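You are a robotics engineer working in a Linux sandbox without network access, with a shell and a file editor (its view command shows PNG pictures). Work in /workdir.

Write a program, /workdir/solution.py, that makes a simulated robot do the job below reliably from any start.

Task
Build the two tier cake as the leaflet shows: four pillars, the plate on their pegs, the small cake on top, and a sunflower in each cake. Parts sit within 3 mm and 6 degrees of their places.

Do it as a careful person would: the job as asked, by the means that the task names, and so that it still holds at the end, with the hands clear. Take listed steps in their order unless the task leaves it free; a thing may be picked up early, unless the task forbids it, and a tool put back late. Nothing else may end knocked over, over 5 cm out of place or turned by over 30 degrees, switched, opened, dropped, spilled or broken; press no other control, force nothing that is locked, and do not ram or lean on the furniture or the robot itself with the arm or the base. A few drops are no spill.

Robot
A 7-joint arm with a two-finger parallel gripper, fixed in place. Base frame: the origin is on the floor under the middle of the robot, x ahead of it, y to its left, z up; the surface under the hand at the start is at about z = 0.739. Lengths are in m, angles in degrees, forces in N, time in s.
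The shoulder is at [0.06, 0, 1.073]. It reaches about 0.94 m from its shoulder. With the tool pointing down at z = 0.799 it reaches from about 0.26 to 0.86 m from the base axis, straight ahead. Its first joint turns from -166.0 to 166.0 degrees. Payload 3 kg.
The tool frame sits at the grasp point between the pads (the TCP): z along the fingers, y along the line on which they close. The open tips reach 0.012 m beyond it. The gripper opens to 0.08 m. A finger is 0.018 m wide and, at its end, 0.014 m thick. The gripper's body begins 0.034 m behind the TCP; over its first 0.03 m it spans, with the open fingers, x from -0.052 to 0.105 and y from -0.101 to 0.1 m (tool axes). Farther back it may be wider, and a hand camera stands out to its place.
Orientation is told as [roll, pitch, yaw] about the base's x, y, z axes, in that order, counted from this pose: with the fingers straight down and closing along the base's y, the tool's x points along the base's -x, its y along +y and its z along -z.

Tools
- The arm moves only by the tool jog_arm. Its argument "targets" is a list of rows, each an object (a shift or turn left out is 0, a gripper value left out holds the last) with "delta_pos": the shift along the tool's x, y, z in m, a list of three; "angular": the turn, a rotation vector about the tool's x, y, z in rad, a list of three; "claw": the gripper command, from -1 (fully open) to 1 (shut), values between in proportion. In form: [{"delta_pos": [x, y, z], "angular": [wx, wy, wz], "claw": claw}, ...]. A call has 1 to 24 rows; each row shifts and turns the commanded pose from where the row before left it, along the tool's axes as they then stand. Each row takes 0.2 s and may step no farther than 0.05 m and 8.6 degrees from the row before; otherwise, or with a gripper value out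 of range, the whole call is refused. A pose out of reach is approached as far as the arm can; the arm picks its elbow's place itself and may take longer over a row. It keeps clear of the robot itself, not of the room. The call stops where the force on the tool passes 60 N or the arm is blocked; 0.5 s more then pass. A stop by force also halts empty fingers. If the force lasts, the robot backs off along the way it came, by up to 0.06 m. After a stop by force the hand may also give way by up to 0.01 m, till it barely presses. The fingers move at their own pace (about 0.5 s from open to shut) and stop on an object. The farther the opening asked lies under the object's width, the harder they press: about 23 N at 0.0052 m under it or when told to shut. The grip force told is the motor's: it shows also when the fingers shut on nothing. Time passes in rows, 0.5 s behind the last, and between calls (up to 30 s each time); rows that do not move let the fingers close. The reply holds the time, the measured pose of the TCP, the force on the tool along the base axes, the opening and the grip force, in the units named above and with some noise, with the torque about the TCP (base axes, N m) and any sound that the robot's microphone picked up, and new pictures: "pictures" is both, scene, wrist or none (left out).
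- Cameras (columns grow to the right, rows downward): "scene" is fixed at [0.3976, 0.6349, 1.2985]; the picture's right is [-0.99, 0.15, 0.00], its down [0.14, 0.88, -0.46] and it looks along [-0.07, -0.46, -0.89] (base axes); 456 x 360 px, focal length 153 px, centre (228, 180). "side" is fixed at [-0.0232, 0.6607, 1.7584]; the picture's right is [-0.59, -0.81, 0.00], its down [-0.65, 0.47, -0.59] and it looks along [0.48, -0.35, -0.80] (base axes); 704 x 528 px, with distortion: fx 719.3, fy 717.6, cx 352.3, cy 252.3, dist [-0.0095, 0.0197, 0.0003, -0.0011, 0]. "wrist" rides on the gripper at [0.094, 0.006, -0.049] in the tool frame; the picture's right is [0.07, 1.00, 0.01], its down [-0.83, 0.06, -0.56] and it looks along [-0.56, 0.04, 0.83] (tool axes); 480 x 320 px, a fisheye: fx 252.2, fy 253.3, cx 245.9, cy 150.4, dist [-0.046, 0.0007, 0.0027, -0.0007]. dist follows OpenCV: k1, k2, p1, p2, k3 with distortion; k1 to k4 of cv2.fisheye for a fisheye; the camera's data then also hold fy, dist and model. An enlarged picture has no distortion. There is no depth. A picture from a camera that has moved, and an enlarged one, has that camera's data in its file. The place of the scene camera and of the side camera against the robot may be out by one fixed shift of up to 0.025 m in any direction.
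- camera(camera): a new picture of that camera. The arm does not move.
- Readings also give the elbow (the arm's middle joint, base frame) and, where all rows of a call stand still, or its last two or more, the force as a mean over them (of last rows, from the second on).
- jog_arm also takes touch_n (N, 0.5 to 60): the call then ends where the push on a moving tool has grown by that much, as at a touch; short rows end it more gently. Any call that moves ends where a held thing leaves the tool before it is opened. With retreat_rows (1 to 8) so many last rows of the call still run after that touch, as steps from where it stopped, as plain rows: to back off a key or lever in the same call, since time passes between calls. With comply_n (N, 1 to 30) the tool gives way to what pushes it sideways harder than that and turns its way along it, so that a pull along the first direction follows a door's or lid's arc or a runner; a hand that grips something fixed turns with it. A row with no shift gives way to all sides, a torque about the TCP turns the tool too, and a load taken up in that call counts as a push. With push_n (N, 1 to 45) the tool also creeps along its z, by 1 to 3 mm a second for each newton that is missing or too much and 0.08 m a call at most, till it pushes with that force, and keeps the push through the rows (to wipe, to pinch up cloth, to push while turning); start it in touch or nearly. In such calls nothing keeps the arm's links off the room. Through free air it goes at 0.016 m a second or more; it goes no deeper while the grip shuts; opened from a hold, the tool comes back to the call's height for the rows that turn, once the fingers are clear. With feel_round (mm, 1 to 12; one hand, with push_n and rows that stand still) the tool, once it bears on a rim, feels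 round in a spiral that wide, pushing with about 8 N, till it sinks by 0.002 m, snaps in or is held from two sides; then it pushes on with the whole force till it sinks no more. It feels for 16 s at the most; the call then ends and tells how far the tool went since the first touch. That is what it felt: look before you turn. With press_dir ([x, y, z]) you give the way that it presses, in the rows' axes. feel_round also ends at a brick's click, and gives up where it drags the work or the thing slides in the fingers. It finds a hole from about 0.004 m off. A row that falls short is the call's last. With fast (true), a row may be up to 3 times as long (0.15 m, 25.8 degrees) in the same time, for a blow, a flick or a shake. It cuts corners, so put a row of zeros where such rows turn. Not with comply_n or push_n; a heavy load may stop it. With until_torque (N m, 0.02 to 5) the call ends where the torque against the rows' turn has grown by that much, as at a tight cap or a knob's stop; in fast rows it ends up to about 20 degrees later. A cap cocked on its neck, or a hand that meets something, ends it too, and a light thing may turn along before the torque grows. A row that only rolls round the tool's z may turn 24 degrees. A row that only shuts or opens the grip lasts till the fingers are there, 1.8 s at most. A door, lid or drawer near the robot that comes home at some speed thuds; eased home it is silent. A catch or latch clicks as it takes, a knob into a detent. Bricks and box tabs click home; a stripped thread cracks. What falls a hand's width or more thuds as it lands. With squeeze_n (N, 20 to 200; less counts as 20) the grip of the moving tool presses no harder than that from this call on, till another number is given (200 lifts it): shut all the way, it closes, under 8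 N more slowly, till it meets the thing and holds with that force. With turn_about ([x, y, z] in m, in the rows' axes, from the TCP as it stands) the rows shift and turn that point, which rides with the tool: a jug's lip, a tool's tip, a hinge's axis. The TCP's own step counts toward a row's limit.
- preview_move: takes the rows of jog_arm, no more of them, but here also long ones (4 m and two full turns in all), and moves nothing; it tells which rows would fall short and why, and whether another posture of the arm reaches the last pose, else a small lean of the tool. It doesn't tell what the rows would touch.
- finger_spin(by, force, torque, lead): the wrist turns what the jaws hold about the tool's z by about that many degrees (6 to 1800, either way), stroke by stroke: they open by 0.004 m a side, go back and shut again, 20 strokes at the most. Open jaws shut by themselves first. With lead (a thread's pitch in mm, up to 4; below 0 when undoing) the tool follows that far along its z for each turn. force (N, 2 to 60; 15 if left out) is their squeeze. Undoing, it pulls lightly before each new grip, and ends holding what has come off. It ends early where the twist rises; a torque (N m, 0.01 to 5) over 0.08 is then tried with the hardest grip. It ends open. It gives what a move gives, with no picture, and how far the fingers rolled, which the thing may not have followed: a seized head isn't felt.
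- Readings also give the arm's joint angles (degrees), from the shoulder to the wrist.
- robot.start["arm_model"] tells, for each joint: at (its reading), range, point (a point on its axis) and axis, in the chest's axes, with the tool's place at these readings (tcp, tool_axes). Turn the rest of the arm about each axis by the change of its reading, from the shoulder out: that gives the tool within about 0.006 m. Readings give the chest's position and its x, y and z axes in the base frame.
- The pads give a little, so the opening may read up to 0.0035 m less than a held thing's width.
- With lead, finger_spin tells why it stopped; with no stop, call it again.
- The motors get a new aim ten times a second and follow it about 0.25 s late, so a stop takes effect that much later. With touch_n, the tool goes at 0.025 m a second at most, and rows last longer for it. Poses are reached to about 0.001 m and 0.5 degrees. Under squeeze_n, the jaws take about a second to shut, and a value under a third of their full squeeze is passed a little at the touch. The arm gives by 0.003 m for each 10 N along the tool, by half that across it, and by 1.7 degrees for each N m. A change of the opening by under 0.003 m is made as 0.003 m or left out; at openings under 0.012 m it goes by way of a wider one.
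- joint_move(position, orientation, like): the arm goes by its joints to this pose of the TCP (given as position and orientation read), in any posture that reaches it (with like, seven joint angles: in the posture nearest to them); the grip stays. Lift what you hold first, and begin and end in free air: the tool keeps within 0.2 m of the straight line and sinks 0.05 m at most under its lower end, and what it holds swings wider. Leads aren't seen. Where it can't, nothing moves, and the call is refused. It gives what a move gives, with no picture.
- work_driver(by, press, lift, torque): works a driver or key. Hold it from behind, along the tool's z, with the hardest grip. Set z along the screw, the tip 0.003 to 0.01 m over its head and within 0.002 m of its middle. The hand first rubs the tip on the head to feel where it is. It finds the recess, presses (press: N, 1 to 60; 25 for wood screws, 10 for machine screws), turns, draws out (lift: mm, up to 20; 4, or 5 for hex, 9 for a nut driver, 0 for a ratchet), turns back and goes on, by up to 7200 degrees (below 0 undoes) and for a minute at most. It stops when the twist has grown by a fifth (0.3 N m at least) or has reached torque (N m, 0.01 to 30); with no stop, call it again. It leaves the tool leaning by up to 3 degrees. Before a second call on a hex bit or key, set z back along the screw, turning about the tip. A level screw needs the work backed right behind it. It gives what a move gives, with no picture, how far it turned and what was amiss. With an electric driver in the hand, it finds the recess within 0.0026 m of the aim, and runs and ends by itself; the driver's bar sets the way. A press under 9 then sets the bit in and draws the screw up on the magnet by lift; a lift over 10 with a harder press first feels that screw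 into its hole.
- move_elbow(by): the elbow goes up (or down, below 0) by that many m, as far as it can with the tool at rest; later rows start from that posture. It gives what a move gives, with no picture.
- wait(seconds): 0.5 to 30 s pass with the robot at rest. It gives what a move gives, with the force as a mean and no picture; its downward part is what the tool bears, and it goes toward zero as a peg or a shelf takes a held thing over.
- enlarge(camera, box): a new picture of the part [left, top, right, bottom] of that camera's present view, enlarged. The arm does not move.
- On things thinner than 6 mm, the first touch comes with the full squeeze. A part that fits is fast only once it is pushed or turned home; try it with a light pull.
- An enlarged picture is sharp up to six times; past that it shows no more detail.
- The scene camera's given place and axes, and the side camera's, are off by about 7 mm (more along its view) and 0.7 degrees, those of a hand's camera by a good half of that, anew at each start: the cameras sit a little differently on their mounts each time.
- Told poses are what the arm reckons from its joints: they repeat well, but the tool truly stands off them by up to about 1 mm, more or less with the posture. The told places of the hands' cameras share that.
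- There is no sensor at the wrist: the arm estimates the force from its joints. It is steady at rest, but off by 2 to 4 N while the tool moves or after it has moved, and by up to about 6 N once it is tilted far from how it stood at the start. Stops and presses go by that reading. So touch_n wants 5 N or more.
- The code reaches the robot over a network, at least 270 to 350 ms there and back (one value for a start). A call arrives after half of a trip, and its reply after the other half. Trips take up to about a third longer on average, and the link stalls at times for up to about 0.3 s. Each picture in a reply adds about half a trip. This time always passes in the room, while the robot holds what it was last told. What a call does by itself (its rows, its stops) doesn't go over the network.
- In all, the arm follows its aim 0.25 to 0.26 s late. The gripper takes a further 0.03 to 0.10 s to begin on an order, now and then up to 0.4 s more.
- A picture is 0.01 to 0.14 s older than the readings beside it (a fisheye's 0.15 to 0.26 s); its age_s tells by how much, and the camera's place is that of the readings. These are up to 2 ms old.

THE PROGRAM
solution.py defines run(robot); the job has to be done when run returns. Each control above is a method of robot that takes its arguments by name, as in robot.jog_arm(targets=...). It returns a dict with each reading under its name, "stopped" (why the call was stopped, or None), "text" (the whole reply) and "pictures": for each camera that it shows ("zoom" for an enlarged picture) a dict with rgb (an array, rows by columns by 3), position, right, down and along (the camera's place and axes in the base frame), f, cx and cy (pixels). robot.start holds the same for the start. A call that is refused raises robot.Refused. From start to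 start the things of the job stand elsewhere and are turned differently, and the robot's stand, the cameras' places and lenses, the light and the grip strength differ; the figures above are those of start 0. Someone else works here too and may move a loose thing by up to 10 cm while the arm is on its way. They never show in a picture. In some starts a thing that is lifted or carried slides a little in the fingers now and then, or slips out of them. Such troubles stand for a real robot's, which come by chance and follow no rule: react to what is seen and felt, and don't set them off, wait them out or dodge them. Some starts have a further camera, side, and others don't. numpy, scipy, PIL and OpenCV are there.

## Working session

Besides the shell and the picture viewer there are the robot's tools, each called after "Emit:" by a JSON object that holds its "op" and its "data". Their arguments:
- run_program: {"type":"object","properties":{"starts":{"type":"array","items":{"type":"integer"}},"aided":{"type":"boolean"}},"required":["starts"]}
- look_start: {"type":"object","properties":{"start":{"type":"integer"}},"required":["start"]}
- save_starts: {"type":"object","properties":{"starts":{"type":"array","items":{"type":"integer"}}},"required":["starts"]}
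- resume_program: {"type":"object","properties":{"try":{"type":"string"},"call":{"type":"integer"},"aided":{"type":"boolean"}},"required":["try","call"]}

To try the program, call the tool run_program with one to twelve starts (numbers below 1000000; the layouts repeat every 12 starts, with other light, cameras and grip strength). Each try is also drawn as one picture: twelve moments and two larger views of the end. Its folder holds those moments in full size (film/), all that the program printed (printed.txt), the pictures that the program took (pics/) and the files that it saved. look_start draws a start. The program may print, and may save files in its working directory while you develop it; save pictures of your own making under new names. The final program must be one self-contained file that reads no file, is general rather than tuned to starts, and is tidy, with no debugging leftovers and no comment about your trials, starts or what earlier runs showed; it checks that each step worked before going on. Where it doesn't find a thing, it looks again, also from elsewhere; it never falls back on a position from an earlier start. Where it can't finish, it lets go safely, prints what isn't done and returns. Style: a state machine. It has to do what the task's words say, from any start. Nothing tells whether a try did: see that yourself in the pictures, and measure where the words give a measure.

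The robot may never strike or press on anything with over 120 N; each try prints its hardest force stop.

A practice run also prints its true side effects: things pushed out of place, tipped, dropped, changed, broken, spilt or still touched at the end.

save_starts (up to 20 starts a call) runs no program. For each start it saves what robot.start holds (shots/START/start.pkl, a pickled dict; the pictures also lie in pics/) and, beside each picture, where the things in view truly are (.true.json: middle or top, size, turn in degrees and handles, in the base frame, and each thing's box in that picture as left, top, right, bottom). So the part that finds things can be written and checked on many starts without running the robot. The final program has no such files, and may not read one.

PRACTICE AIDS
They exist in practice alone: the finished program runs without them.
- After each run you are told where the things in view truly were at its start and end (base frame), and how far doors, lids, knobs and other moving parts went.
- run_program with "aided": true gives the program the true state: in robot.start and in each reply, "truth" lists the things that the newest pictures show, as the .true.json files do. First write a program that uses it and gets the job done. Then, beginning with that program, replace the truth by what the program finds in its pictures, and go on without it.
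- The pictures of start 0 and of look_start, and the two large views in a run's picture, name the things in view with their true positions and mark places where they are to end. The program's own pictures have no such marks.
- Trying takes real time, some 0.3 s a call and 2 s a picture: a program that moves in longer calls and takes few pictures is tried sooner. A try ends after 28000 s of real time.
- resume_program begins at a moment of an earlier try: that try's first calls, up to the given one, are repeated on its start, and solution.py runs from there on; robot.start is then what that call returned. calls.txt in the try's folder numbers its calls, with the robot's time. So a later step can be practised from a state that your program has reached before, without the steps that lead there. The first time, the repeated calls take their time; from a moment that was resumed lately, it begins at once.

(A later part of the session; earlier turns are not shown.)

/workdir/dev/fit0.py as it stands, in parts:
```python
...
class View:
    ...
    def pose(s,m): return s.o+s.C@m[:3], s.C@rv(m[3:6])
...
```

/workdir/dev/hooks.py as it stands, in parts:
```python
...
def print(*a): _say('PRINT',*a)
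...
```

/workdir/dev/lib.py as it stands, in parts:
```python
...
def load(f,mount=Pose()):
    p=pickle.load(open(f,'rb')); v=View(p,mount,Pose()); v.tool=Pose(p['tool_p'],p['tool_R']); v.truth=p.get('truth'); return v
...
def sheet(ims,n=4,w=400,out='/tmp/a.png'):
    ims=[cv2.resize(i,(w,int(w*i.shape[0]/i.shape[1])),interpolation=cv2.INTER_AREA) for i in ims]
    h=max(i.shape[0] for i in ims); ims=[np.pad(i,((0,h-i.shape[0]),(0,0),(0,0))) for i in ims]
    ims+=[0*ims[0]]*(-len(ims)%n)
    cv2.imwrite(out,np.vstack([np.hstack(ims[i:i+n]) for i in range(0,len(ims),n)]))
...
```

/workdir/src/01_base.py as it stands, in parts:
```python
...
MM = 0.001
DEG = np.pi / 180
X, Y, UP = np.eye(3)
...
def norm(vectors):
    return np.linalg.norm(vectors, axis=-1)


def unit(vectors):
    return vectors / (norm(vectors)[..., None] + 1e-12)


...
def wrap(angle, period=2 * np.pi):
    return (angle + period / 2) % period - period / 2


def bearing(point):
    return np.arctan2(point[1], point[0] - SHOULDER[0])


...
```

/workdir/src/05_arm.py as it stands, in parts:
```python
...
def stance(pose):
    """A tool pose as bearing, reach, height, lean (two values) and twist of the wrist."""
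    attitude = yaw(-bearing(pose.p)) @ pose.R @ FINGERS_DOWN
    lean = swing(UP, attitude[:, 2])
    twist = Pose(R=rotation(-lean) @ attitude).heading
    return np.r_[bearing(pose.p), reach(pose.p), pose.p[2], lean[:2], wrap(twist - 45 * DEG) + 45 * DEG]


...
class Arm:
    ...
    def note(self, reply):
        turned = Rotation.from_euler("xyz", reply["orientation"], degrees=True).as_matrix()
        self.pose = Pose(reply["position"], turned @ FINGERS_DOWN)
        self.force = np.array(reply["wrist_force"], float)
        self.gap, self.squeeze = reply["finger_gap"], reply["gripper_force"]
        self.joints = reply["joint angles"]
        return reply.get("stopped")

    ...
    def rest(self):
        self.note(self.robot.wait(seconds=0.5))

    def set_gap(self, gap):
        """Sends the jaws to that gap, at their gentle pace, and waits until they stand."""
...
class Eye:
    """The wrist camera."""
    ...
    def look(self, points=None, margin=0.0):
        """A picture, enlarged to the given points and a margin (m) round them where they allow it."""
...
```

```bash
cd /workdir && awk '$1>290 && $1<354' runs/044_start69/log.txt | grep -v 'true white' | cut -c1-230; echo; awk '$1>1036 && $1<1066' runs/044_start69/log.txt | cut -c1-200; awk '$1>1160 && $1<1183' runs/044_start69/log.txt | grep -v '#' | cut -c1-200
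```

```text
 290.4  #63 wait 0 {'seconds': 0.5} [0.3653, 0.336, 1.0474] [0.0, 0.0, 48.0] F [0.1, 1.3, 1.8] gap 0.0454 0.1   j43,4
 293.6  #65 jog_ 9  [0.4933, 0.1364, 1.0472] [-0.1, 0.1, 17.5] F [0.3, 0.7, 0.9] gap 0.0454 0.2   j26,-8
 294.9  #66 wait 0 {'seconds': 0.5} [0.4932, 0.1367, 1.0472] [-0.1, 0.1, 17.6] F [0.2, 0.7, 0.7] gap 0.0454 0.1   j26,-8
 294.9   fit47 inspect q 0.39 p [514.14 286.86 731.38] tilt [ -6.58 -10.26] hd 0.1 17.1:0.15/165 40.7:0.53/250 moved [ 4.14 -1.14  6.91]
 294.9   fit48 inspect q 0.20 p [512.48 288.38 731.93] tilt [ -3.85 -10.58] hd 29.7 17.1:0.19/166 40.25:0.17/264 38.85:0.23/264 moved [-1.67  1.52  0.54]
 294.9   dented q 0.20 p [512.48 288.38 731.93] tilt [ -3.85 -10.58] hd 29.7 17.1:0.19/166 40.25:0.17/264 38.85:0.23/264
 294.9   fit67 inspect q 0.60 p [512.68 310.1  724.88] tilt [30.22 -2.48] hd -0.4 17.1:0.00/164 40.7:0.98/250 moved [ 2.68  6.13 -2.84]
 294.9   fit68 inspect q 0.69 p [512.43 310.2  724.34] tilt [30.45 -1.61] hd 11.4 17.1:0.00/165 40.25:0.84/264 38.85:0.95/264 moved [-0.25  0.1  -0.54]
 294.9   dented q 0.69 p [512.43 310.2  724.34] tilt [30.45 -1.61] hd 11.4 17.1:0.00/165 40.25:0.84/264 38.85:0.95/264
 294.9   fit87 inspect q 0.98 p [511.35 294.61 750.86] tilt [30.22 -1.48] hd -1.7 27.2:0.95/184 40.7:0.98/250 moved [ 1.35  6.61 -4.75]
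 294.9   fit88 inspect q 0.94 p [511.56 294.85 750.5 ] tilt [30.63 -1.4 ] hd 11.5 27.2:0.95/184 40.25:0.90/264 38.85:0.95/264 moved [ 0.21  0.24 -0.36]
 294.9 STATE pick sunflower in the large cake call 67
 294.9   preview would fall short: row 18, 19, 20, 21, 22 (row 18: joint 6 at its end (1 is at the shoulder); short by 0.009 m and 0.0 degrees; another posture of the arm reaches the last pose)
 301.8  #70 jog_ 3 {'squeeze_n': 20} [0.4932, 0.1367, 1.0472] [-0.1, 0.1, 17.6] F [0.1, 0.7, 1.0] gap 0.0234 0.0   j26,-8
 303.1  #71 wait 0 {'seconds': 0.5} [0.4932, 0.1367, 1.0472] [-0.1, 0.1, 17.6] F [0.0, 0.7, 0.8] gap 0.0234 0.0   j26,-8
 308.9  #72 jog_ 24  [0.4803, 0.2499, 0.8483] [-34.9, 28.6, 138.4] F [1.3, -0.5, 3.9] gap 0.0234 0.0   j28,1
 310.1  #73 jog_ 2  [0.4794, 0.2512, 0.8446] [-34.4, 29.8, 139.9] F [0.8, 0.5, 5.1] gap 0.0234 0.1   j29,1
 311.4  #74 wait 0 {'seconds': 0.5} [0.4795, 0.2512, 0.8447] [-34.5, 29.8, 139.9] F [0.7, 0.5, 5.0] gap 0.0234 0.0   j29,1
 311.4   fit89 pick q 0.94 p [511.7  294.88 750.52] tilt [30.85 -1.5 ] hd 11.4 27.2:0.95/92 40.25:0.87/132 38.85:0.95/124 moved [0.14 0.03 0.02]
 317.6  #76 jog_ 24 {'touch_n': 9} [0.5108, 0.2744, 0.7867] [-35.1, 29.6, 139.9] F [1.3, 0.1, 3.9] gap 0.0234 0.0   j27,3
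 319.3  #77 jog_ 4  [0.5114, 0.2735, 0.7872] [-35.1, 29.6, 139.9] F [0.9, 0.5, 4.1] gap 0.0234 0.0   j27,3
 320.9  #78 jog_ 4  [0.5105, 0.2732, 0.7863] [-35.1, 29.6, 139.9] F [1.2, 0.6, 4.6] gap 0.0234 0.1   j27,3
 322.9  #79 jog_ 3 {'squeeze_n': 20} [0.5106, 0.2734, 0.7868] [-35.1, 29.6, 139.9] F [1.2, 0.4, 4.2] gap 0.0065 26.6   j27,3
 324.2  #80 wait 0 {'seconds': 0.5} [0.5106, 0.2735, 0.7868] [-35.1, 29.6, 139.9] F [1.1, 0.5, 4.0] gap 0.0065 26.9   j27,3
 326.9  #81 jog_ 9  [0.51, 0.2737, 0.8363] [-35.1, 29.6, 139.9] F [-0.2, 0.0, 2.7] gap 0.0065 26.7   j28,2
 326.9     true sunflower pick [0.511, 0.282, 0.822] yaw 146.0 tilt 149 [0.771, 0.873]
 326.9 STATE turn_over sunflower in the large cake call 81
 326.9 STATE set_down sunflower in the large cake call 82
 333.0  #83 jog_ 24  [0.4858, 0.4146, 0.9584] [-49.2, -17.3, 114.2] F [1.2, -1.3, 5.1] gap 0.0065 26.7   j25,15
 333.0     true sunflower pick [0.49, 0.43, 0.954] yaw 145.0 tilt 105 [0.893, 1.015]
 338.7  #84 jog_ 24  [0.4135, 0.5629, 0.8829] [1.0, -60.7, 59.4] F [0.8, 0.6, 6.1] gap 0.0065 26.6   j-12,68
 338.7     true sunflower pick [0.422, 0.577, 0.886] yaw -64.0 tilt 77 [0.83, 0.943]
 339.8  #85 join 0  [0.4133, 0.5631, 0.883] [1.0, -60.7, 59.3] F [0.8, 0.2, 5.4] gap 0.0065 27.3   j-12,69
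 345.4  #86 jog_ 24 {'touch_n': 7} [0.4133, 0.5635, 0.8442] [1.0, -60.7, 59.4] F [1.0, 0.8, 5.9] gap 0.0065 26.3   j-12,67
 345.4     true sunflower pick [0.422, 0.578, 0.848] yaw -64.0 tilt 77 [0.791, 0.904]
 347.5  #87 jog_ 14 {'touch_n': 7} [0.4144, 0.5665, 0.847] [0.3, -61.9, 60.0] F [1.2, 1.4, 4.7] gap 0.0065 27.0 stopped in row 7: the arm was blocked (forearm on something  ['the forearm leant on something, up to 62 N', 'hardest p
 347.5     true sunflower pick [0.423, 0.58, 0.851] yaw -67.0 tilt 76 [0.794, 0.907]
 349.1  #88 jog_ 3 {'squeeze_n': 20} [0.4146, 0.567, 0.8467] [0.7, -61.6, 59.6] F [1.2, 0.9, 4.9] gap 0.0238 0.0  ['the forearm leant on something, up to 13 N', 'hardest press of base, trunk or arm so far: 61 N'] j-12,68
 349.1     true sunflower pick [0.414, 0.563, 0.756] yaw -94.0 tilt 47 [0.701, 0.811]
 350.5  #89 wait 0 {'seconds': 0.5} [0.4146, 0.567, 0.8467] [0.7, -61.6, 59.6] F [1.0, 0.9, 4.7] gap 0.0238 0.0  ['the forearm leant on something, up to 9 N', 'hardest press of base, trunk or arm so far: 61 N'] j-12,68
 353.1  #90 jog_ 9  [0.3965, 0.535, 0.9053] [0.7, -61.5, 59.6] F [1.9, 0.7, 5.6] gap 0.0238 0.0  ['the forearm leant on something, up to 9 N', 'hardest press of base, trunk or arm so far: 61 N'] j-19,73
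 353.1 STATE sweep sunflower in the large cake call 90

1036.5  #482 wait 0 {'seconds': 0.5} [0.4879, 0.5536, 1.0467] [-0.2, -0.2, 52.1] F [-0.2, -0.2, -0.3] gap 0.0583 0.0  ['hardest press of base, trunk or arm so far: 61 N'] j39,16
1036.5   fit272 inspect q 0.99 p [694.8  581.03 736.96] tilt [ 0.06 -0.02] hd 0.0 17.1:0.97/169 40.7:0.98/250 moved [ 1.8   2.03 -1.51]
1036.5   fit273 inspect q 0.99 p [694.96 581.27 736.39] tilt [-0.08  0.14] hd 25.0 17.1:0.97/171 40.25:0.98/264 38.85:0.98/264 moved [ 0.16  0.24 -0.57]
1036.5 STATE pick sunflower in the small cake call 483
1039.4  #485 jog_ 3 {'squeeze_n': 20} [0.4878, 0.5536, 1.0468] [-0.2, -0.2, 52.5] F [-0.3, -0.2, -0.2] gap 0.0464 0.1  ['hardest press of base, trunk or arm so far: 61 N'] j39,16
1040.8  #486 wait 0 {'seconds': 0.5} [0.4879, 0.5536, 1.0468] [-0.2, -0.2, 52.5] F [-0.3, -0.2, 0.0] gap 0.0464 0.0  ['hardest press of base, trunk or arm so far: 61 N'] j39,16
1046.4  #487 jog_ 24  [0.6646, 0.5697, 0.875] [-7.1, 26.4, -154.8] F [0.2, 1.7, 3.3] gap 0.0464 0.1  ['hardest press of base, trunk or arm so far: 61 N'] j22,29
1048.1  #488 jog_ 4  [0.6807, 0.5692, 0.8595] [-0.3, 29.5, -140.3] F [0.3, -0.1, 2.5] gap 0.0464 0.2  ['hardest press of base, trunk or arm so far: 61 N'] j22,30
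1049.5  #489 join 0  [0.6812, 0.5687, 0.8594] [-0.4, 29.5, -140.4] F [1.1, 0.7, 3.1] gap 0.0464 0.1  ['hardest press of base, trunk or arm so far: 61 N'] j29,17
1050.8  #490 wait 0 {'seconds': 0.5} [0.681, 0.5693, 0.8594] [-0.4, 29.5, -140.3] F [0.8, 0.4, 2.7] gap 0.0464 0.1  ['hardest press of base, trunk or arm so far: 61 N'] j29,17
1050.8   fit274 pick q 0.99 p [694.18 580.53 736.39] tilt [-0.1   0.25] hd 25.0 17.1:0.94/80 40.25:0.96/132 38.85:0.96/132 moved [-0.79 -0.74  0.  ]
1056.9  #492 jog_ 23 {'touch_n': 9} [0.6936, 0.5804, 0.7932] [0.3, 29.8, -140.0] F [-0.3, 0.4, 5.4] gap 0.0464 0.5  ['hardest press of base, trunk or arm so far: 61 N'] j32,16
1058.6  #493 jog_ 4  [0.6945, 0.5803, 0.7929] [0.4, 29.8, -140.0] F [0.3, -0.3, 6.1] gap 0.0464 0.1  ['hardest press of base, trunk or arm so far: 61 N'] j32,16
1061.3  #494 jog_ 3 {'squeeze_n': 20} [0.6948, 0.5801, 0.7915] [-0.1, 29.7, -140.2] F [0.0, 0.8, 2.6] gap 0.0284 5.2  ['hardest press of base, trunk or arm so far: 61 N'] j32,16
1061.3     true sunflower pick [0.697, 0.58, 0.762] yaw -8.0 tilt 1 [0.736, 0.788]
1062.6  #495 wait 0 {'seconds': 0.5} [0.6948, 0.5801, 0.7913] [-0.1, 29.7, -140.2] F [0.1, 0.6, 2.8] gap 0.0281 0.1  ['hardest press of base, trunk or arm so far: 61 N'] j32,16
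1062.6     true sunflower pick [0.769, 0.641, 0.756] yaw 15.0 tilt 46 [0.7, 0.813]
1063.9  #496 wait 0 {'seconds': 0.5} [0.6948, 0.5802, 0.7916] [-0.1, 29.7, -140.2] F [0.0, 0.5, 2.5] gap 0.0281 0.1  ['hardest press of base, trunk or arm so far: 61 N'] j32,16
1063.9     true sunflower pick [0.788, 0.632, 0.756] yaw 56.0 tilt 47 [0.701, 0.811]
1065.4  #497 jog_ 3 {'squeeze_n': 20} [0.6948, 0.5802, 0.7915] [-0.1, 29.7, -140.2] F [-0.1, 0.6, 2.6] gap 0.0248 0.1  ['hardest press of base, trunk or arm so far: 61 N'] j32,16
1182.3   fit279 inspect q 0.20 p [785.33 634.81 710.02] tilt [3.74 3.49] hd -0.3 17.1:0.12/169 40.7:0.25/250 moved [ 23.33  19.81 -28.45]
1182.3   fit280 inspect q 0.09 p [782.82 639.17 710.8 ] tilt [8.93 5.84] hd 19.7 17.1:0.12/168 40.25:0.08/264 38.85:0.08/264 moved [-2.51  4.35  0.78]
1182.3   dented q 0.09 p [782.82 639.17 710.8 ] tilt [8.93 5.84] hd 19.7 17.1:0.12/168 40.25:0.08/264 38.85:0.08/264
1182.3   fit299 inspect q 0.72 p [769.74 621.6  741.25] tilt [-24.95  41.41] hd 0.1 17.1:0.37/189 40.7:0.97/250 moved [ 7.74 -9.37 -0.47]
1182.3   fit300 inspect q 0.46 p [770.06 621.57 741.17] tilt [-27.08  44.48] hd 16.7 17.1:0.46/177 40.25:0.00/0 38.85:0.00/0 moved [ 0.31 -0.03 -0.08]
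1182.3   dented q 0.46 p [770.06 621.57 741.17] tilt [-27.08  44.48] hd 16.7 17.1:0.46/177 40.25:0.00/0 38.85:0.00/0
1182.3   fit319 inspect q 0.22 p [777.66 620.63 758.82] tilt [-3.13 12.6 ] hd -0.4 27.2:0.09/184 40.7:0.30/250 moved [ 15.66   5.63 -10.79]
1182.3   fit320 inspect q 0.13 p [777.23 619.43 760.35] tilt [-5.58 13.42] hd 29.4 27.2:0.09/184 40.25:0.17/264 38.85:0.12/264 moved [-0.44 -1.2   1.52]
1182.3   fit321 inspect q 0.57 p [785.99 630.82 764.24] tilt [-24.91  41.28] hd 0.0 27.2:0.01/184 40.7:0.97/250 moved [23.99 12.01 -6.14]
1182.3   fit322 inspect q 0.31 p [781.86 631.85 762.47] tilt [-22.17  35.76] hd 18.3 27.2:0.31/184 40.25:0.00/0 38.85:0.00/0 moved [-4.13  1.04 -1.77]
1182.3 PRINT find: no sunflower is in sight
1182.3 STATE recover sunflower in the small cake call 566
```

View /workdir/runs/044_start69/film.png

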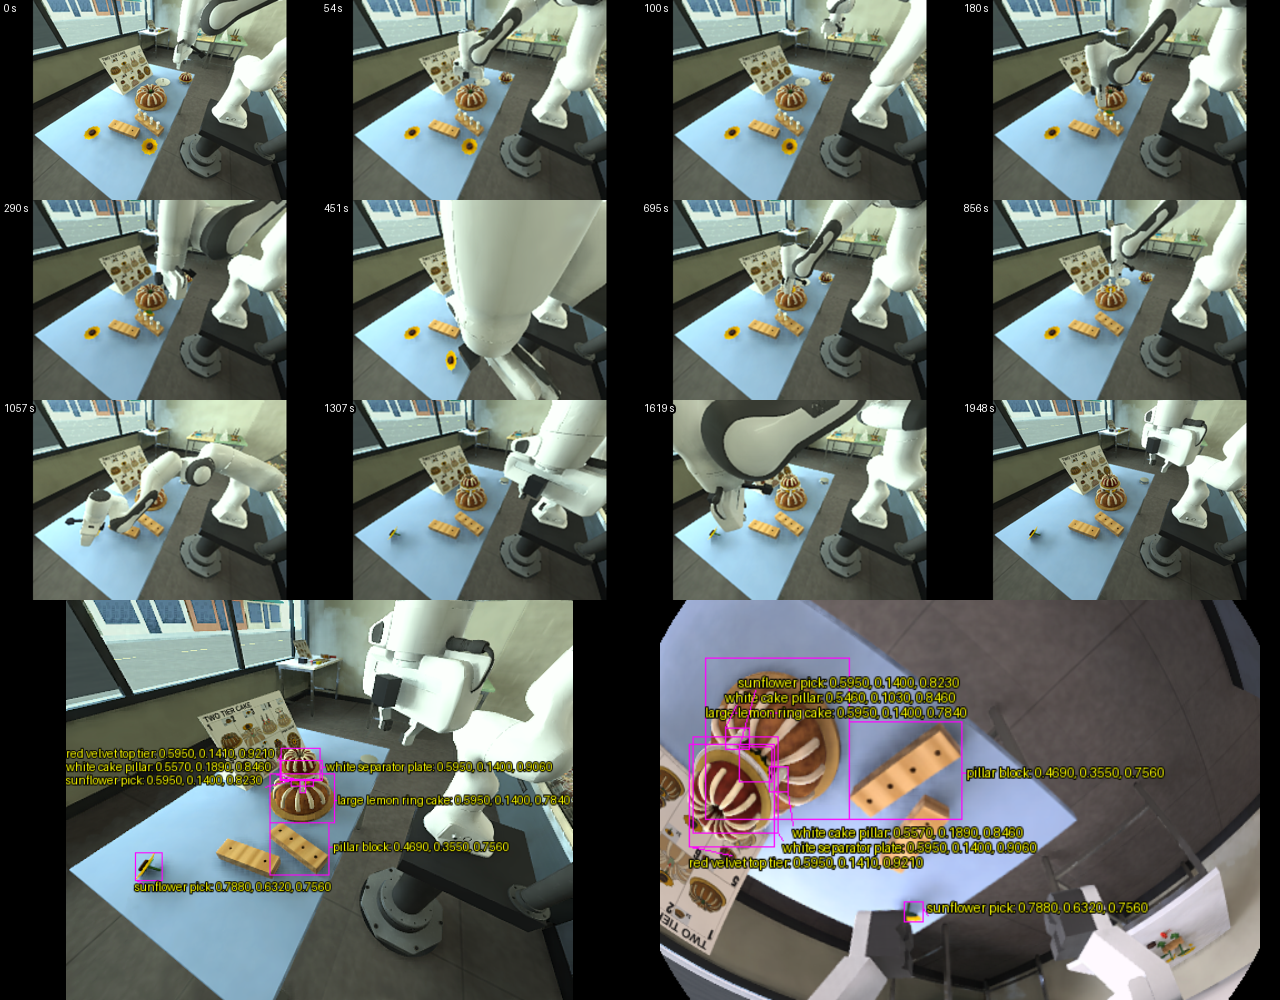

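```bash
cd /workdir && grep -l 'leant on' runs/*/log.txt; cat > dev/e27.py <<'E'
exec(open('/workdir/dev/lib.py').read())
for D in sorted(glob.glob('/workdir/runs/0[234]*/tape.pkl')):
    if D.split('/')[-2][:3] in('041','042','043') or D.split('/')[-2][:3]<sys.argv[1]: continue
    T=pickle.load(open(D,'rb')); R=[(n,k,r) for n,k,r in T if 'position' in r]
    for i,(n,k,r) in enumerate(R[:-3]):
        if n=='jog_arm' and 'claw' in k['targets'][0] and .042<R[i-1][2]['finger_gap']<.05 and r['finger_gap']<.034 and R[i-1][2]['position'][2]<.83:
            a=Arm.__new__(Arm); a.note(R[i-1][2])
            def fl(r):
                L=[t for t in r.get('truth') or [] if t['name'].startswith('sunfl')]
                return min(L,key=lambda t:norm(a.pose.p-t['centre'])) if L else None
            f0=fl(R[i-1][2])
            if not f0 or a.pose.tilt<15*DEG: continue
            out=unit(a.pose.axis*(1,1,0)); fr=np.array([out,np.cross(UP,out),UP])
            if 180-a.pose.tilt/DEG<8: continue
            print(D.split('/')[-2],'t%4.0f'%r['clock'],'lean %.0f'%(180-a.pose.tilt/DEG),'tilt',f0['tilt'],'tcp',(fr@(a.pose.p-f0['centre'])*1e3).round(),*['| %.1f %.1fN %s'%(x['finger_gap']*1e3,x['gripper_force'],(fr@(np.array(fl(x)['centre'])-f0['centre'])*1e3).round().astype(int) if fl(x) else '') for _,_,x in R[i:i+3]])
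E
python dev/e27.py 024
```

```text
runs/044_start69/log.txt
031_start61 t 101 lean 12 tilt 0 tcp [-0. -0. 33.] | 28.3 6.3N [0 0 0] | 28.3 5.9N [0 0 0] | 28.3 5.5N [0 0 0]
031_start63 t 631 lean 37 tilt 0 tcp [-1.  1. 33.] | 25.3 25.8N [0 1 0] | 30.4 4.7N [0 1 0] | 30.4 4.8N [0 1 0]
031_start69 t 102 lean 12 tilt 0 tcp [-0. -1. 30.] | 28.8 4.4N [-1  0  0] | 29.2 4.6N [-1  0  0] | 29.2 4.5N [-1  0  0]
031_start70 t 102 lean 12 tilt 0 tcp [-0. -0. 31.] | 30.2 6.0N [0 0 0] | 29.9 5.4N [0 0 0] | 29.9 6.0N [0 0 0]
032_start60 t 740 lean 37 tilt 0 tcp [-0. -0. 32.] | 27.9 3.3N [0 0 0] | 31.0 3.1N [0 0 0] | 31.0 3.5N [0 0 0]
032_start61 t 156 lean 12 tilt 0 tcp [ 1.  0. 32.] | 28.4 5.7N [0 0 0] | 28.4 6.0N [0 0 0] | 28.4 6.1N [0 0 0]
032_start63 t 168 lean 12 tilt 0 tcp [-1.  1. 32.] | 29.7 4.9N [0 0 0] | 29.5 5.4N [0 0 0] | 29.5 5.1N [0 0 0]
032_start63 t 731 lean 30 tilt 0 tcp [ 0.  0. 34.] | 29.5 0.4N [ 1 -1  0] | 30.4 5.2N [ 1 -1  0] | 30.4 5.0N [ 1 -1  0]
032_start64 t 692 lean 22 tilt 1 tcp [-0.  0. 31.] | 26.0 6.7N [0 0 0] | 28.7 1.4N [1 0 0] | 28.4 2.8N [0 0 0]
032_start64 t 836 lean 27 tilt 47 tcp [-19.  15.  22.] | 24.3 29.1N [0 0 0] | 29.1 5.6N [1 1 0] | 29.1 5.9N [1 1 0]
032_start65 t1147 lean 12 tilt 0 tcp [-1.  1. 31.] | 25.5 20.6N [0 1 0] | 29.5 5.5N [0 1 0] | 29.5 5.5N [0 1 0]
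032_start66 t 683 lean 29 tilt 47 tcp [ -8. -20.  23.] | 30.2 5.8N [0 0 0] | 29.9 4.3N [0 0 0] | 29.9 4.0N [0 0 0]
032_start67 t 694 lean 44 tilt 47 tcp [-82.  -6.  38.] | 30.4 0.0N [0 0 0] | 30.4 0.1N [0 0 0] | 30.4 0.1N [0 0 0]
032_start70 t 164 lean 12 tilt 0 tcp [ 0.  0. 30.] | 30.2 6.3N [-1  0  0] | 30.2 6.3N [0 0 0] | 30.2 6.0N [0 0 0]
032_start70 t 707 lean 44 tilt 0 tcp [-1. -0. 32.] | 30.4 5.3N [0 0 0] | 30.4 5.1N [0 0 0] | 30.4 4.9N [0 0 0]
032_start71 t 753 lean 22 tilt 0 tcp [ 1. -1. 31.] | 32.0 3.8N [0 0 0] | 31.5 3.5N [0 0 0] | 31.3 2.7N [0 0 0]
037_start61 t 155 lean 12 tilt 0 tcp [-0. -0. 32.] | 28.4 6.4N [0 0 0] | 28.4 6.1N [0 0 0] | 28.4 5.7N [0 0 0]
037_start61 t 680 lean 30 tilt 0 tcp [-1.  0. 33.] | 28.4 6.5N [0 0 0] | 28.3 6.5N [0 0 0] | 28.3 6.1N [0 0 0]
037_start61 t 882 lean 30 tilt 1 tcp [ 0.  1. 32.] | 28.6 5.3N [0 0 0] | 29.0 6.2N [0 0 0] | 29.0 6.1N [0 0 0]
037_start72 t 696 lean 30 tilt 0 tcp [-0. -0. 34.] | 31.3 5.1N [-1 -1  0] | 31.1 5.3N [-1 -1  0] | 31.1 6.0N [-1 -1  0]
037_start73 t 165 lean 12 tilt 0 tcp [ 1. -0. 30.] | 28.7 4.7N [0 0 0] | 28.7 4.7N [0 0 0] | 28.7 4.6N [0 0 0]
037_start75 t 163 lean 12 tilt 0 tcp [-0. -0. 31.] | 29.6 3.9N [0 0 0] | 29.6 4.0N [0 0 0] | 29.6 4.6N [0 0 0]
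037_start75 t 851 lean 30 tilt 0 tcp [-1. -0. 32.] | 29.6 4.2N [0 0 0] | 29.6 5.3N [0 0 0] | 29.6 4.9N [0 0 0]
037_start77 t 736 lean 12 tilt 0 tcp [-0.  1. 31.] | 25.3 23.2N [0 1 0] | 29.8 5.2N [0 1 0] | 29.8 4.9N [0 1 0]
037_start79 t 706 lean 37 tilt 0 tcp [-1.  2. 33.] | 31.8 5.0N [1 1 0] | 31.2 3.6N [1 1 0] | 31.2 3.7N [1 1 0]
037_start82 t 174 lean 12 tilt 0 tcp [-1. -1. 31.] | 30.4 5.6N [0 0 0] | 30.1 3.4N [0 0 0] | 30.1 3.5N [0 0 0]
037_start82 t 867 lean 44 tilt 0 tcp [-2. -1. 32.] | 31.0 5.4N [ 1 -1  0] | 30.1 3.4N [ 1 -1  0] | 30.1 3.8N [ 1 -1  0]
037_start82 t1018 lean 44 tilt 0 tcp [-2. -0. 31.] | 26.6 16.7N [0 0 0] | 30.1 3.1N [0 0 0] | 30.1 2.9N [0 0 0]
040_start73 t 167 lean 12 tilt 1 tcp [ 0. -0. 29.] | 29.0 7.8N [1 0 0] | 28.7 6.3N [1 0 0] | 28.3 4.4N [1 0 0]
040_start73 t 745 lean 30 tilt 0 tcp [ 1.  1. 31.] | 28.7 5.7N [1 1 1] | 28.3 3.4N [1 1 1] | 28.3 3.4N [1 2 1]
040_start78 t 702 lean 29 tilt 47 tcp [ -9. -21.  23.] | 28.8 4.7N [0 0 0] | 28.6 4.2N [0 0 0] | 28.6 3.8N [0 0 4]
040_start80 t 716 lean 12 tilt 0 tcp [-1. -0. 30.] | 29.2 3.7N [0 0 0] | 26.5 8.8N [0 0 0] | 28.9 0.9N [0 0 0]
040_start81 t 858 lean 30 tilt 0 tcp [ 0.  1. 33.] | 28.3 4.8N [1 0 0] | 28.5 4.8N [1 0 0] | 28.5 4.7N [ 1  0 51]
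040_start83 t 798 lean 22 tilt 0 tcp [ 0.  1. 32.] | 31.0 4.4N [0 0 0] | 30.7 3.5N [0 0 0] | 30.7 2.7N [-1  1 50]
040_start83 t 942 lean 11 tilt 47 tcp [-22.  -9.  22.] | 30.7 3.3N [0 0 0] | 30.7 3.4N [0 0 0] | 30.7 3.5N [ 0  0 50]
040_start84 t 692 lean 30 tilt 47 tcp [17. 96. 39.] | 29.9 0.0N [0 0 0] | 29.9 0.0N [0 0 0] | 26.8 0.2N [0 0 0]
040_start84 t 812 lean 22 tilt 47 tcp [-20.  13.  22.] | 30.9 4.5N [0 0 0] | 30.9 5.3N [0 0 0] | 30.9 5.0N [-1  0 51]
040_start85 t 163 lean 12 tilt 0 tcp [-0. -0. 30.] | 29.3 5.7N [0 0 0] | 29.3 5.6N [0 0 0] | 29.3 5.6N [ 0  0 49]
040_start85 t 980 lean 30 tilt 0 tcp [-1.  0. 32.] | 29.3 5.4N [0 0 0] | 29.3 5.7N [0 0 0] | 29.3 5.5N [ 0  0 50]
040_start86 t 848 lean 29 tilt 59 tcp [-28.   1.  17.] | 30.7 4.6N [-1 -1  0] | 30.7 4.9N [-1 -1  0] | 30.7 4.7N [ 0 -1 51]
040_start87 t 169 lean 12 tilt 0 tcp [ 0. -0. 30.] | 29.8 4.9N [0 0 0] | 29.8 5.1N [0 0 0] | 29.8 4.9N [-1  0 50]
040_start87 t 808 lean 30 tilt 0 tcp [-0. -0. 32.] | 29.8 6.9N [0 0 0] | 29.8 6.8N [0 0 0] | 29.8 6.7N [ 1  1 50]
044_start69 t 490 lean 20 tilt 47 tcp [-21.   9.  21.] | 29.2 5.4N [0 0 0] | 29.2 5.3N [0 0 0] | 28.8 5.1N [ 0  0 51]
044_start69 t1061 lean 30 tilt 1 tcp [-1.  1. 31.] | 28.4 5.2N [ 1 -1  0] | 28.1 0.1N [95  1 -6] | 28.1 0.1N [104 -18  -6]
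```

```bash
cd /workdir && cat > dev/e28.py <<'E'
exec(open('/workdir/dev/lib.py').read())
for D in sorted(glob.glob('/workdir/runs/0*/tape.pkl')):
    if D.split('/')[-2][:3]<sys.argv[1]: continue
    T=pickle.load(open(D,'rb')); R=[(n,k,r) for n,k,r in T if 'position' in r and r.get('truth')]
    seen=0
    for (n0,k0,r0),(n,k,r) in zip(R,R[1:]):
        a=Arm.__new__(Arm); a.note(r); b=Arm.__new__(Arm); b.note(r0)
        if r0['gripper_force']>1: seen=r['clock']
        if r['clock']-seen<12 and not(D.endswith('044_start69/tape.pkl') and 1060<r['clock']<1063): continue
        for name in {t['name'] for t in r['truth']}:
            A=[t for t in r0['truth'] if t['name']==name]; B=[t for t in r['truth'] if t['name']==name]
            if len(A)!=len(B): continue
            for u,v in zip(A,B):
                d=np.array(v['centre'])-u['centre']
                if .015<norm(d)<.135 and 'pillar' not in name[-6:]:
                    print(D.split('/')[-2],'t%.0f-%.0f'%(r0['clock'],r['clock']),name[:12],'d %.0f dir-radial %.0f'%(norm(d[:2])*1e3,wrap(np.arctan2(d[1],d[0])-bearing(np.array(u['centre'])))/DEG),'tilt',u['tilt'],v['tilt'],'dyaw %.0f'%(wrap((v['yaw']-u['yaw'])*DEG)/DEG),'dist before %.0f after %.0f'%(norm(b.pose.p-u['centre'])*1e3,norm(a.pose.p-u['centre'])*1e3),'in tool',(d@a.pose.R*1e3).round())
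E
python dev/e28.py 002
```

```text
031_start64 t98-102 sunflower pi d 81 dir-radial 39 tilt 0 47 dyaw -12 dist before 99 after 30 in tool [-57.  58.   6.]
032_start67 t684-690 sunflower pi d 81 dir-radial -1 tilt 0 47 dyaw 13 dist before 101 after 33 in tool [54. -7. 60.]
033_start67 t686-688 sunflower pi d 70 dir-radial -0 tilt 0 47 dyaw 14 dist before 101 after 91 in tool [46. -6. 52.]
040_start80 t164-170 sunflower pi d 1 dir-radial 102 tilt 2 2 dyaw -3 dist before 30 after 81 in tool [  1.  -1. -51.]
040_start81 t534-540 white separa d 74 dir-radial -69 tilt 0 0 dyaw 1 dist before 81 after 11 in tool [-35. -65.   0.]
040_start84 t683-689 sunflower pi d 97 dir-radial -109 tilt 0 47 dyaw 5 dist before 101 after 33 in tool [-18.  96.  -2.]
040_start85 t667-673 white separa d 65 dir-radial -86 tilt 0 0 dyaw 0 dist before 82 after 12 in tool [  0. -65.  -0.]
040_start87 t543-546 white separa d 56 dir-radial 91 tilt 0 0 dyaw 0 dist before 328 after 82 in tool [-17.  54.  -4.]
041_start87 t9-14 sunflower pi d 54 dir-radial -163 tilt 0 47 dyaw 12 dist before 98 after 28 in tool [ 51. -16.   6.]
043_start60 t10-15 sunflower pi d 90 dir-radial -3 tilt 0 180 dyaw -118 dist before 99 after 29 in tool [-90.  -5.   0.]
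043_start73 t12-17 sunflower pi d 70 dir-radial -27 tilt 0 180 dyaw -171 dist before 98 after 27 in tool [-62. -32.  -0.]
044_start69 t1061-1063 sunflower pi d 94 dir-radial -2 tilt 1 46 dyaw 23 dist before 30 after 29 in tool [79. -1. 52.]
```

```bash
cd /workdir && grep -E ' 105[0-9]\.| 106[0-3]\.' runs/044_start69/calls.txt; cat > dev/d15.py <<'E'

class _Exp:
    def __init__(s,rec): s.rec=rec; rec.start=rec.wait(seconds=.5); s.arm=Arm(rec)
    def run(s):
        a=s.arm; e=Eye(s.rec,a)
        for k in range(3): a.rest()
        e.look(a.pose.p[None],.05)
        a.set_gap(34.2*MM*.9729-5.3*MM)
        e.look(a.pose.p[None],.05)
        for k in range(4): a.rest()
_START=_Exp
E
./mk dev/d15.py
```

```text
593 1050.8 s wait
594 1051.2 s enlarge
595 1056.9 s jog_arm
596 1058.6 s jog_arm
597 1061.3 s jog_arm
598 1062.6 s wait
599 1063.9 s wait
```

Emit:
{"op": "resume_program", "data": {"try": "044_start69", "call": 596, "aided": true}}

```text
start 69: the program ran to its end; ended at 1079 s after 15 calls; force stops 0; side effects: tc flower1 is still touched; picture: runs/045_start69/film.png
truly, at the start (base frame, m): large lemon ring cake middle [0.595, 0.14, 0.784], turned -98.0 degrees; white cake pillar middle [0.393, 0.366, 0.79], turned -67.0 degrees; white cake pillar middle [0.443, 0.359, 0.79], turned -132.0 degrees; white cake pillar middle [0.494, 0.351, 0.79], turned 30.0 degrees; white cake pillar middle [0.544, 0.344, 0.79], turned -17.0 degrees; sunflower pick middle [0.376, 0.477, 0.762], turned -104.0 degrees; white separator plate middle [0.636, -0.138, 0.755], turned -81.0 degrees; red velvet top tier middle [0.446, -0.283, 0.794], turned -56.0 degrees; sunflower pick middle [0.695, 0.58, 0.762], turned -8.0 degrees; pillar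 block middle [0.468, 0.355, 0.756], turned -98.0 degrees
truly, at the end (base frame, m): large lemon ring cake middle [0.595, 0.141, 0.784], turned -98.0 degrees; white cake pillar middle [0.643, 0.178, 0.846], turned -87.0 degrees; white cake pillar middle [0.557, 0.189, 0.846], turned -154.0 degrees; white cake pillar middle [0.632, 0.092, 0.846], turned -8.0 degrees; white cake pillar middle [0.546, 0.103, 0.846], turned -40.0 degrees; sunflower pick middle [0.381, 0.541, 0.756], turned -178.0 degrees; white separator plate middle [0.594, 0.14, 0.906], turned -7.0 degrees; red velvet top tier middle [0.594, 0.142, 0.921], turned 1.0 degrees; sunflower pick middle [0.696, 0.58, 0.763], turned -8.0 degrees; flower block middle [0.571, 0.465, 0.756], turned -80.0 degrees; pillar block middle [0.468, 0.355, 0.756], turned -99.0 degrees
```

```bash
cd /workdir && cut -c1-150 runs/045_start69/log.txt | grep -v 'true [wlrfp]'; ls runs/045_start69/pics | tail -5; python - <<'E'
exec(open('/workdir/dev/lib.py').read())
F=sorted(glob.glob('/workdir/runs/045_start69/pics/*zoom*.png'))[-2:]
sheet([cv2.imread(f) for f in F],2,600)
E
```

```text
1061.5  #1 wait 0 {'seconds': 0.5} [0.6946, 0.5804, 0.7928] [0.4, 29.8, -139.9] F [0.2, 0.2, 5.7] gap 0.0464 0.2  ['hardest press of base, trunk or ar
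1063.3  #3 wait 0 {'seconds': 0.5} [0.6946, 0.5804, 0.7928] [0.4, 29.8, -139.9] F [0.1, 0.2, 5.5] gap 0.0464 0.3  ['hardest press of base, trunk or ar
1064.6  #4 wait 0 {'seconds': 0.5} [0.6946, 0.5804, 0.7928] [0.3, 29.8, -139.9] F [-0.1, 0.2, 5.5] gap 0.0464 0.9  ['hardest press of base, trunk or a
1066.0  #5 wait 0 {'seconds': 0.5} [0.6946, 0.5804, 0.7928] [0.3, 29.8, -139.9] F [0.0, 0.1, 5.4] gap 0.0464 0.1  ['hardest press of base, trunk or ar
1067.3  #6 wait 0 {'seconds': 0.5} [0.6946, 0.5804, 0.7928] [0.3, 29.8, -139.9] F [-0.1, 0.5, 5.5] gap 0.0464 0.6  ['hardest press of base, trunk or a
1070.2  #8 jog_ 3 {'squeeze_n': 20} [0.6945, 0.5797, 0.7919] [0.0, 29.8, -140.1] F [2.0, 0.7, 2.4] gap 0.0288 5.9  ['hardest press of base, trunk or a
1071.5  #9 wait 0 {'seconds': 0.5} [0.6946, 0.5797, 0.7919] [0.0, 29.8, -140.1] F [2.0, 0.5, 2.1] gap 0.0288 5.5  ['hardest press of base, trunk or ar
1072.8  #10 wait 0 {'seconds': 0.5} [0.6945, 0.5797, 0.7919] [0.0, 29.8, -140.1] F [1.7, 0.4, 2.4] gap 0.0288 5.8  ['hardest press of base, trunk or a
1074.6  #12 wait 0 {'seconds': 0.5} [0.6946, 0.5797, 0.7919] [0.0, 29.8, -140.1] F [1.9, 0.6, 2.4] gap 0.0288 6.0  ['hardest press of base, trunk or a
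1076.0  #13 wait 0 {'seconds': 0.5} [0.6946, 0.5797, 0.7919] [0.0, 29.8, -140.1] F [1.9, 0.5, 2.5] gap 0.0288 5.5  ['hardest press of base, trunk or a
1077.3  #14 wait 0 {'seconds': 0.5} [0.6946, 0.5797, 0.7919] [0.0, 29.8, -140.1] F [1.8, 0.7, 2.4] gap 0.0288 6.0  ['hardest press of base, trunk or a
1078.7  #15 wait 0 {'seconds': 0.5} [0.6946, 0.5797, 0.7919] [0.0, 29.8, -140.1] F [1.9, 0.7, 2.4] gap 0.0288 5.5  ['hardest press of base, trunk or a
655_wrist.png
660_zoom.json
660_zoom.png
665_zoom.json
665_zoom.png
```

View /tmp/a.png

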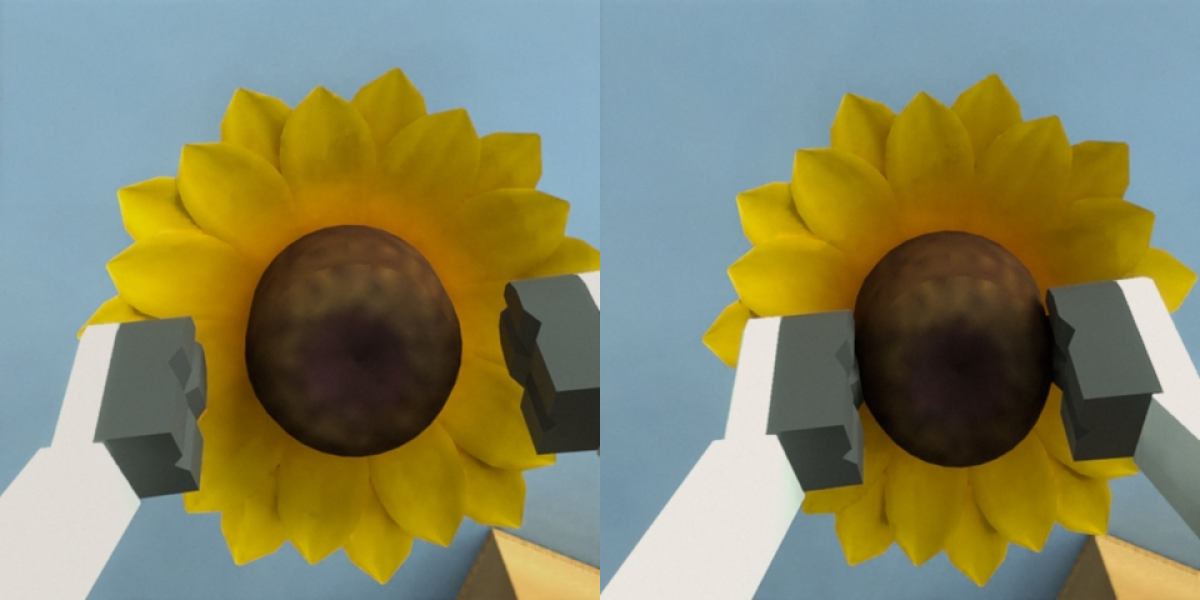

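```bash
cd /workdir && cat > dev/e29.py <<'E'
exec(open('/workdir/dev/lib.py').read())
O=[]
for D in sorted(glob.glob('/workdir/runs/0*/tape.pkl')):
    if D.split('/')[-2][:3] in('041','042','043') or D.split('/')[-2][:3]<sys.argv[1]: continue
    T=pickle.load(open(D,'rb')); R=[(n,k,r) for n,k,r in T if 'position' in r]
    for i,(n,k,r) in enumerate(R[:-3]):
        if n=='jog_arm' and 'claw' in k['targets'][0] and .040<R[i-1][2]['finger_gap']<.05 and r['finger_gap']<.034 and R[i-1][2]['position'][2]<.83:
            b=R[i-1][2]; a=Arm.__new__(Arm); a.note(b); e=R[i+1][2]
            L=[t for t in b.get('truth') or [] if t['name'].startswith('sunfl') and norm(a.pose.p-t['centre'])<.05 and t['tilt']<5]
            if not L: continue
            pre=next(x for _,_,x in R[i::-1] if x['position'][2]>b['position'][2]+.04) if i>8 else b
            O.append((round(180-a.pose.tilt/DEG),D.split('/')[-2],'z %.1f'%((a.pose.p-L[0]['centre'])[2]*1e3),'Fz hover %.1f before %.1f after %.1f'%(pre['wrist_force'][2],b['wrist_force'][2],e['wrist_force'][2]),'sank %.1f'%((b['position'][2]-e['position'][2])*1e3), 'twist %.0f'%(stance(a.pose)[5]/DEG)))
for o in sorted(O):
    if o[0]>5 or abs(float(o[4].split()[1]))>.25: print(*o)
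print(len(O))
E
python dev/e29.py 031
```

```text
0 031_start60 z 29.1 Fz hover 1.2 before 1.6 after 1.6 sank -0.4 twist 22
0 031_start65 z 29.6 Fz hover 0.6 before 2.9 after 5.1 sank -0.4 twist 4
0 032_start62 z 28.4 Fz hover 0.3 before 1.8 after 3.4 sank 0.3 twist -1
0 032_start62 z 28.7 Fz hover 0.0 before 2.1 after 0.0 sank 0.3 twist -6
0 032_start69 z 28.6 Fz hover 0.5 before 2.9 after 1.0 sank 0.5 twist -0
0 037_start69 z 28.6 Fz hover 1.9 before 3.6 after 1.6 sank 0.4 twist -0
0 037_start74 z 28.6 Fz hover 0.9 before 5.1 after 5.6 sank -0.4 twist -1
0 037_start77 z 29.2 Fz hover -0.3 before 0.6 after 0.7 sank -0.4 twist 5
0 040_start69 z 28.4 Fz hover 0.5 before 4.6 after 2.3 sank 1.4 twist 0
0 040_start74 z 29.0 Fz hover -0.3 before 3.7 after 0.7 sank 0.9 twist -6
0 040_start74 z 29.0 Fz hover -1.1 before 2.7 after 3.3 sank -1.0 twist -1
0 040_start76 z 29.3 Fz hover 0.7 before 1.9 after 1.5 sank 1.1 twist -6
1 040_start74 z 28.4 Fz hover 1.2 before 2.9 after 3.9 sank 0.5 twist 4
2 031_start71 z 30.2 Fz hover -1.0 before -1.1 after 1.0 sank -0.3 twist -5
3 037_start80 z 29.7 Fz hover 1.3 before 0.2 after 0.5 sank 0.6 twist 6
3 040_start83 z 29.3 Fz hover 0.5 before 1.3 after -0.9 sank 0.4 twist -5
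12 031_start61 z 32.6 Fz hover 0.9 before -0.2 after -0.1 sank -0.1 twist 6
12 031_start69 z 30.4 Fz hover 0.0 before 0.7 after 0.4 sank -0.4 twist 1
12 031_start70 z 30.7 Fz hover 0.3 before -1.2 after -1.1 sank -0.1 twist 1
12 032_start61 z 31.8 Fz hover -1.2 before -0.3 after -0.3 sank -0.1 twist -23
12 032_start63 z 32.1 Fz hover 0.0 before -1.3 after -1.4 sank -0.1 twist -103
12 032_start65 z 30.7 Fz hover 1.1 before 0.9 after 1.0 sank 0.0 twist 51
12 032_start70 z 30.5 Fz hover 0.4 before 2.1 after 3.0 sank -0.2 twist -30
12 037_start61 z 31.8 Fz hover 0.2 before 0.0 after -0.1 sank 0.0 twist -23
12 037_start73 z 29.6 Fz hover 1.2 before 1.9 after 2.2 sank -0.4 twist -39
12 037_start75 z 31.1 Fz hover 0.8 before 0.2 after 0.3 sank -0.1 twist -103
12 037_start77 z 30.6 Fz hover 0.7 before 1.4 after 1.5 sank -0.1 twist 51
12 037_start82 z 31.2 Fz hover -0.5 before 0.2 after 1.4 sank 0.5 twist -29
12 040_start73 z 29.0 Fz hover 1.4 before 3.0 after 1.0 sank 1.0 twist -38
12 040_start80 z 30.4 Fz hover 2.3 before 0.8 after 0.6 sank -0.1 twist -29
12 040_start85 z 30.5 Fz hover -1.9 before 0.2 after 0.2 sank 0.0 twist -23
12 040_start87 z 30.2 Fz hover 2.1 before 1.3 after 1.5 sank -0.1 twist -103
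22 032_start64 z 30.7 Fz hover 0.9 before 0.0 after 0.3 sank 0.2 twist 138
22 032_start71 z 31.5 Fz hover -2.1 before -0.2 after -0.9 sank -0.1 twist 152
22 040_start83 z 32.4 Fz hover -2.0 before -0.2 after -0.2 sank -0.2 twist 152
30 032_start63 z 33.6 Fz hover -1.3 before 1.0 after -1.4 sank 0.3 twist 178
30 037_start61 z 32.1 Fz hover 0.8 before -0.9 after -1.0 sank -0.1 twist -8
30 037_start61 z 33.2 Fz hover -1.4 before -0.5 after -0.4 sank 0.9 twist 10
30 037_start72 z 34.5 Fz hover 1.0 before 0.6 after 0.7 sank 0.0 twist 171
30 037_start75 z 31.7 Fz hover 0.5 before -0.5 after 2.5 sank 0.3 twist 178
30 040_start73 z 30.6 Fz hover 2.1 before 2.5 after -0.8 sank 0.8 twist 9
30 040_start81 z 32.9 Fz hover 2.4 before 1.9 after 1.6 sank 0.0 twist 177
30 040_start85 z 31.9 Fz hover -1.4 before -1.1 after -0.8 sank -0.1 twist 9
30 040_start87 z 31.6 Fz hover -0.4 before -0.8 after -0.8 sank 0.0 twist 178
30 044_start69 z 30.9 Fz hover 2.7 before 6.1 after 2.8 sank 1.6 twist 177
30 045_start69 z 30.8 Fz hover 5.5 before 5.5 after 2.1 sank 0.9 twist 178
37 031_start63 z 33.3 Fz hover 0.2 before 0.1 after 0.1 sank 0.0 twist 177
37 032_start60 z 31.9 Fz hover 2.5 before 2.7 after 2.9 sank 0.3 twist 172
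37 037_start79 z 33.2 Fz hover 0.3 before 1.3 after 1.6 sank -0.2 twist 174
44 032_start70 z 32.5 Fz hover -1.2 before 0.0 after 0.7 sank 1.0 twist 166
44 037_start82 z 31.5 Fz hover 0.5 before 0.9 after 0.3 sank -0.4 twist 170
44 037_start82 z 31.7 Fz hover -0.5 before 0.0 after 0.0 sank -0.3 twist 167
75
```

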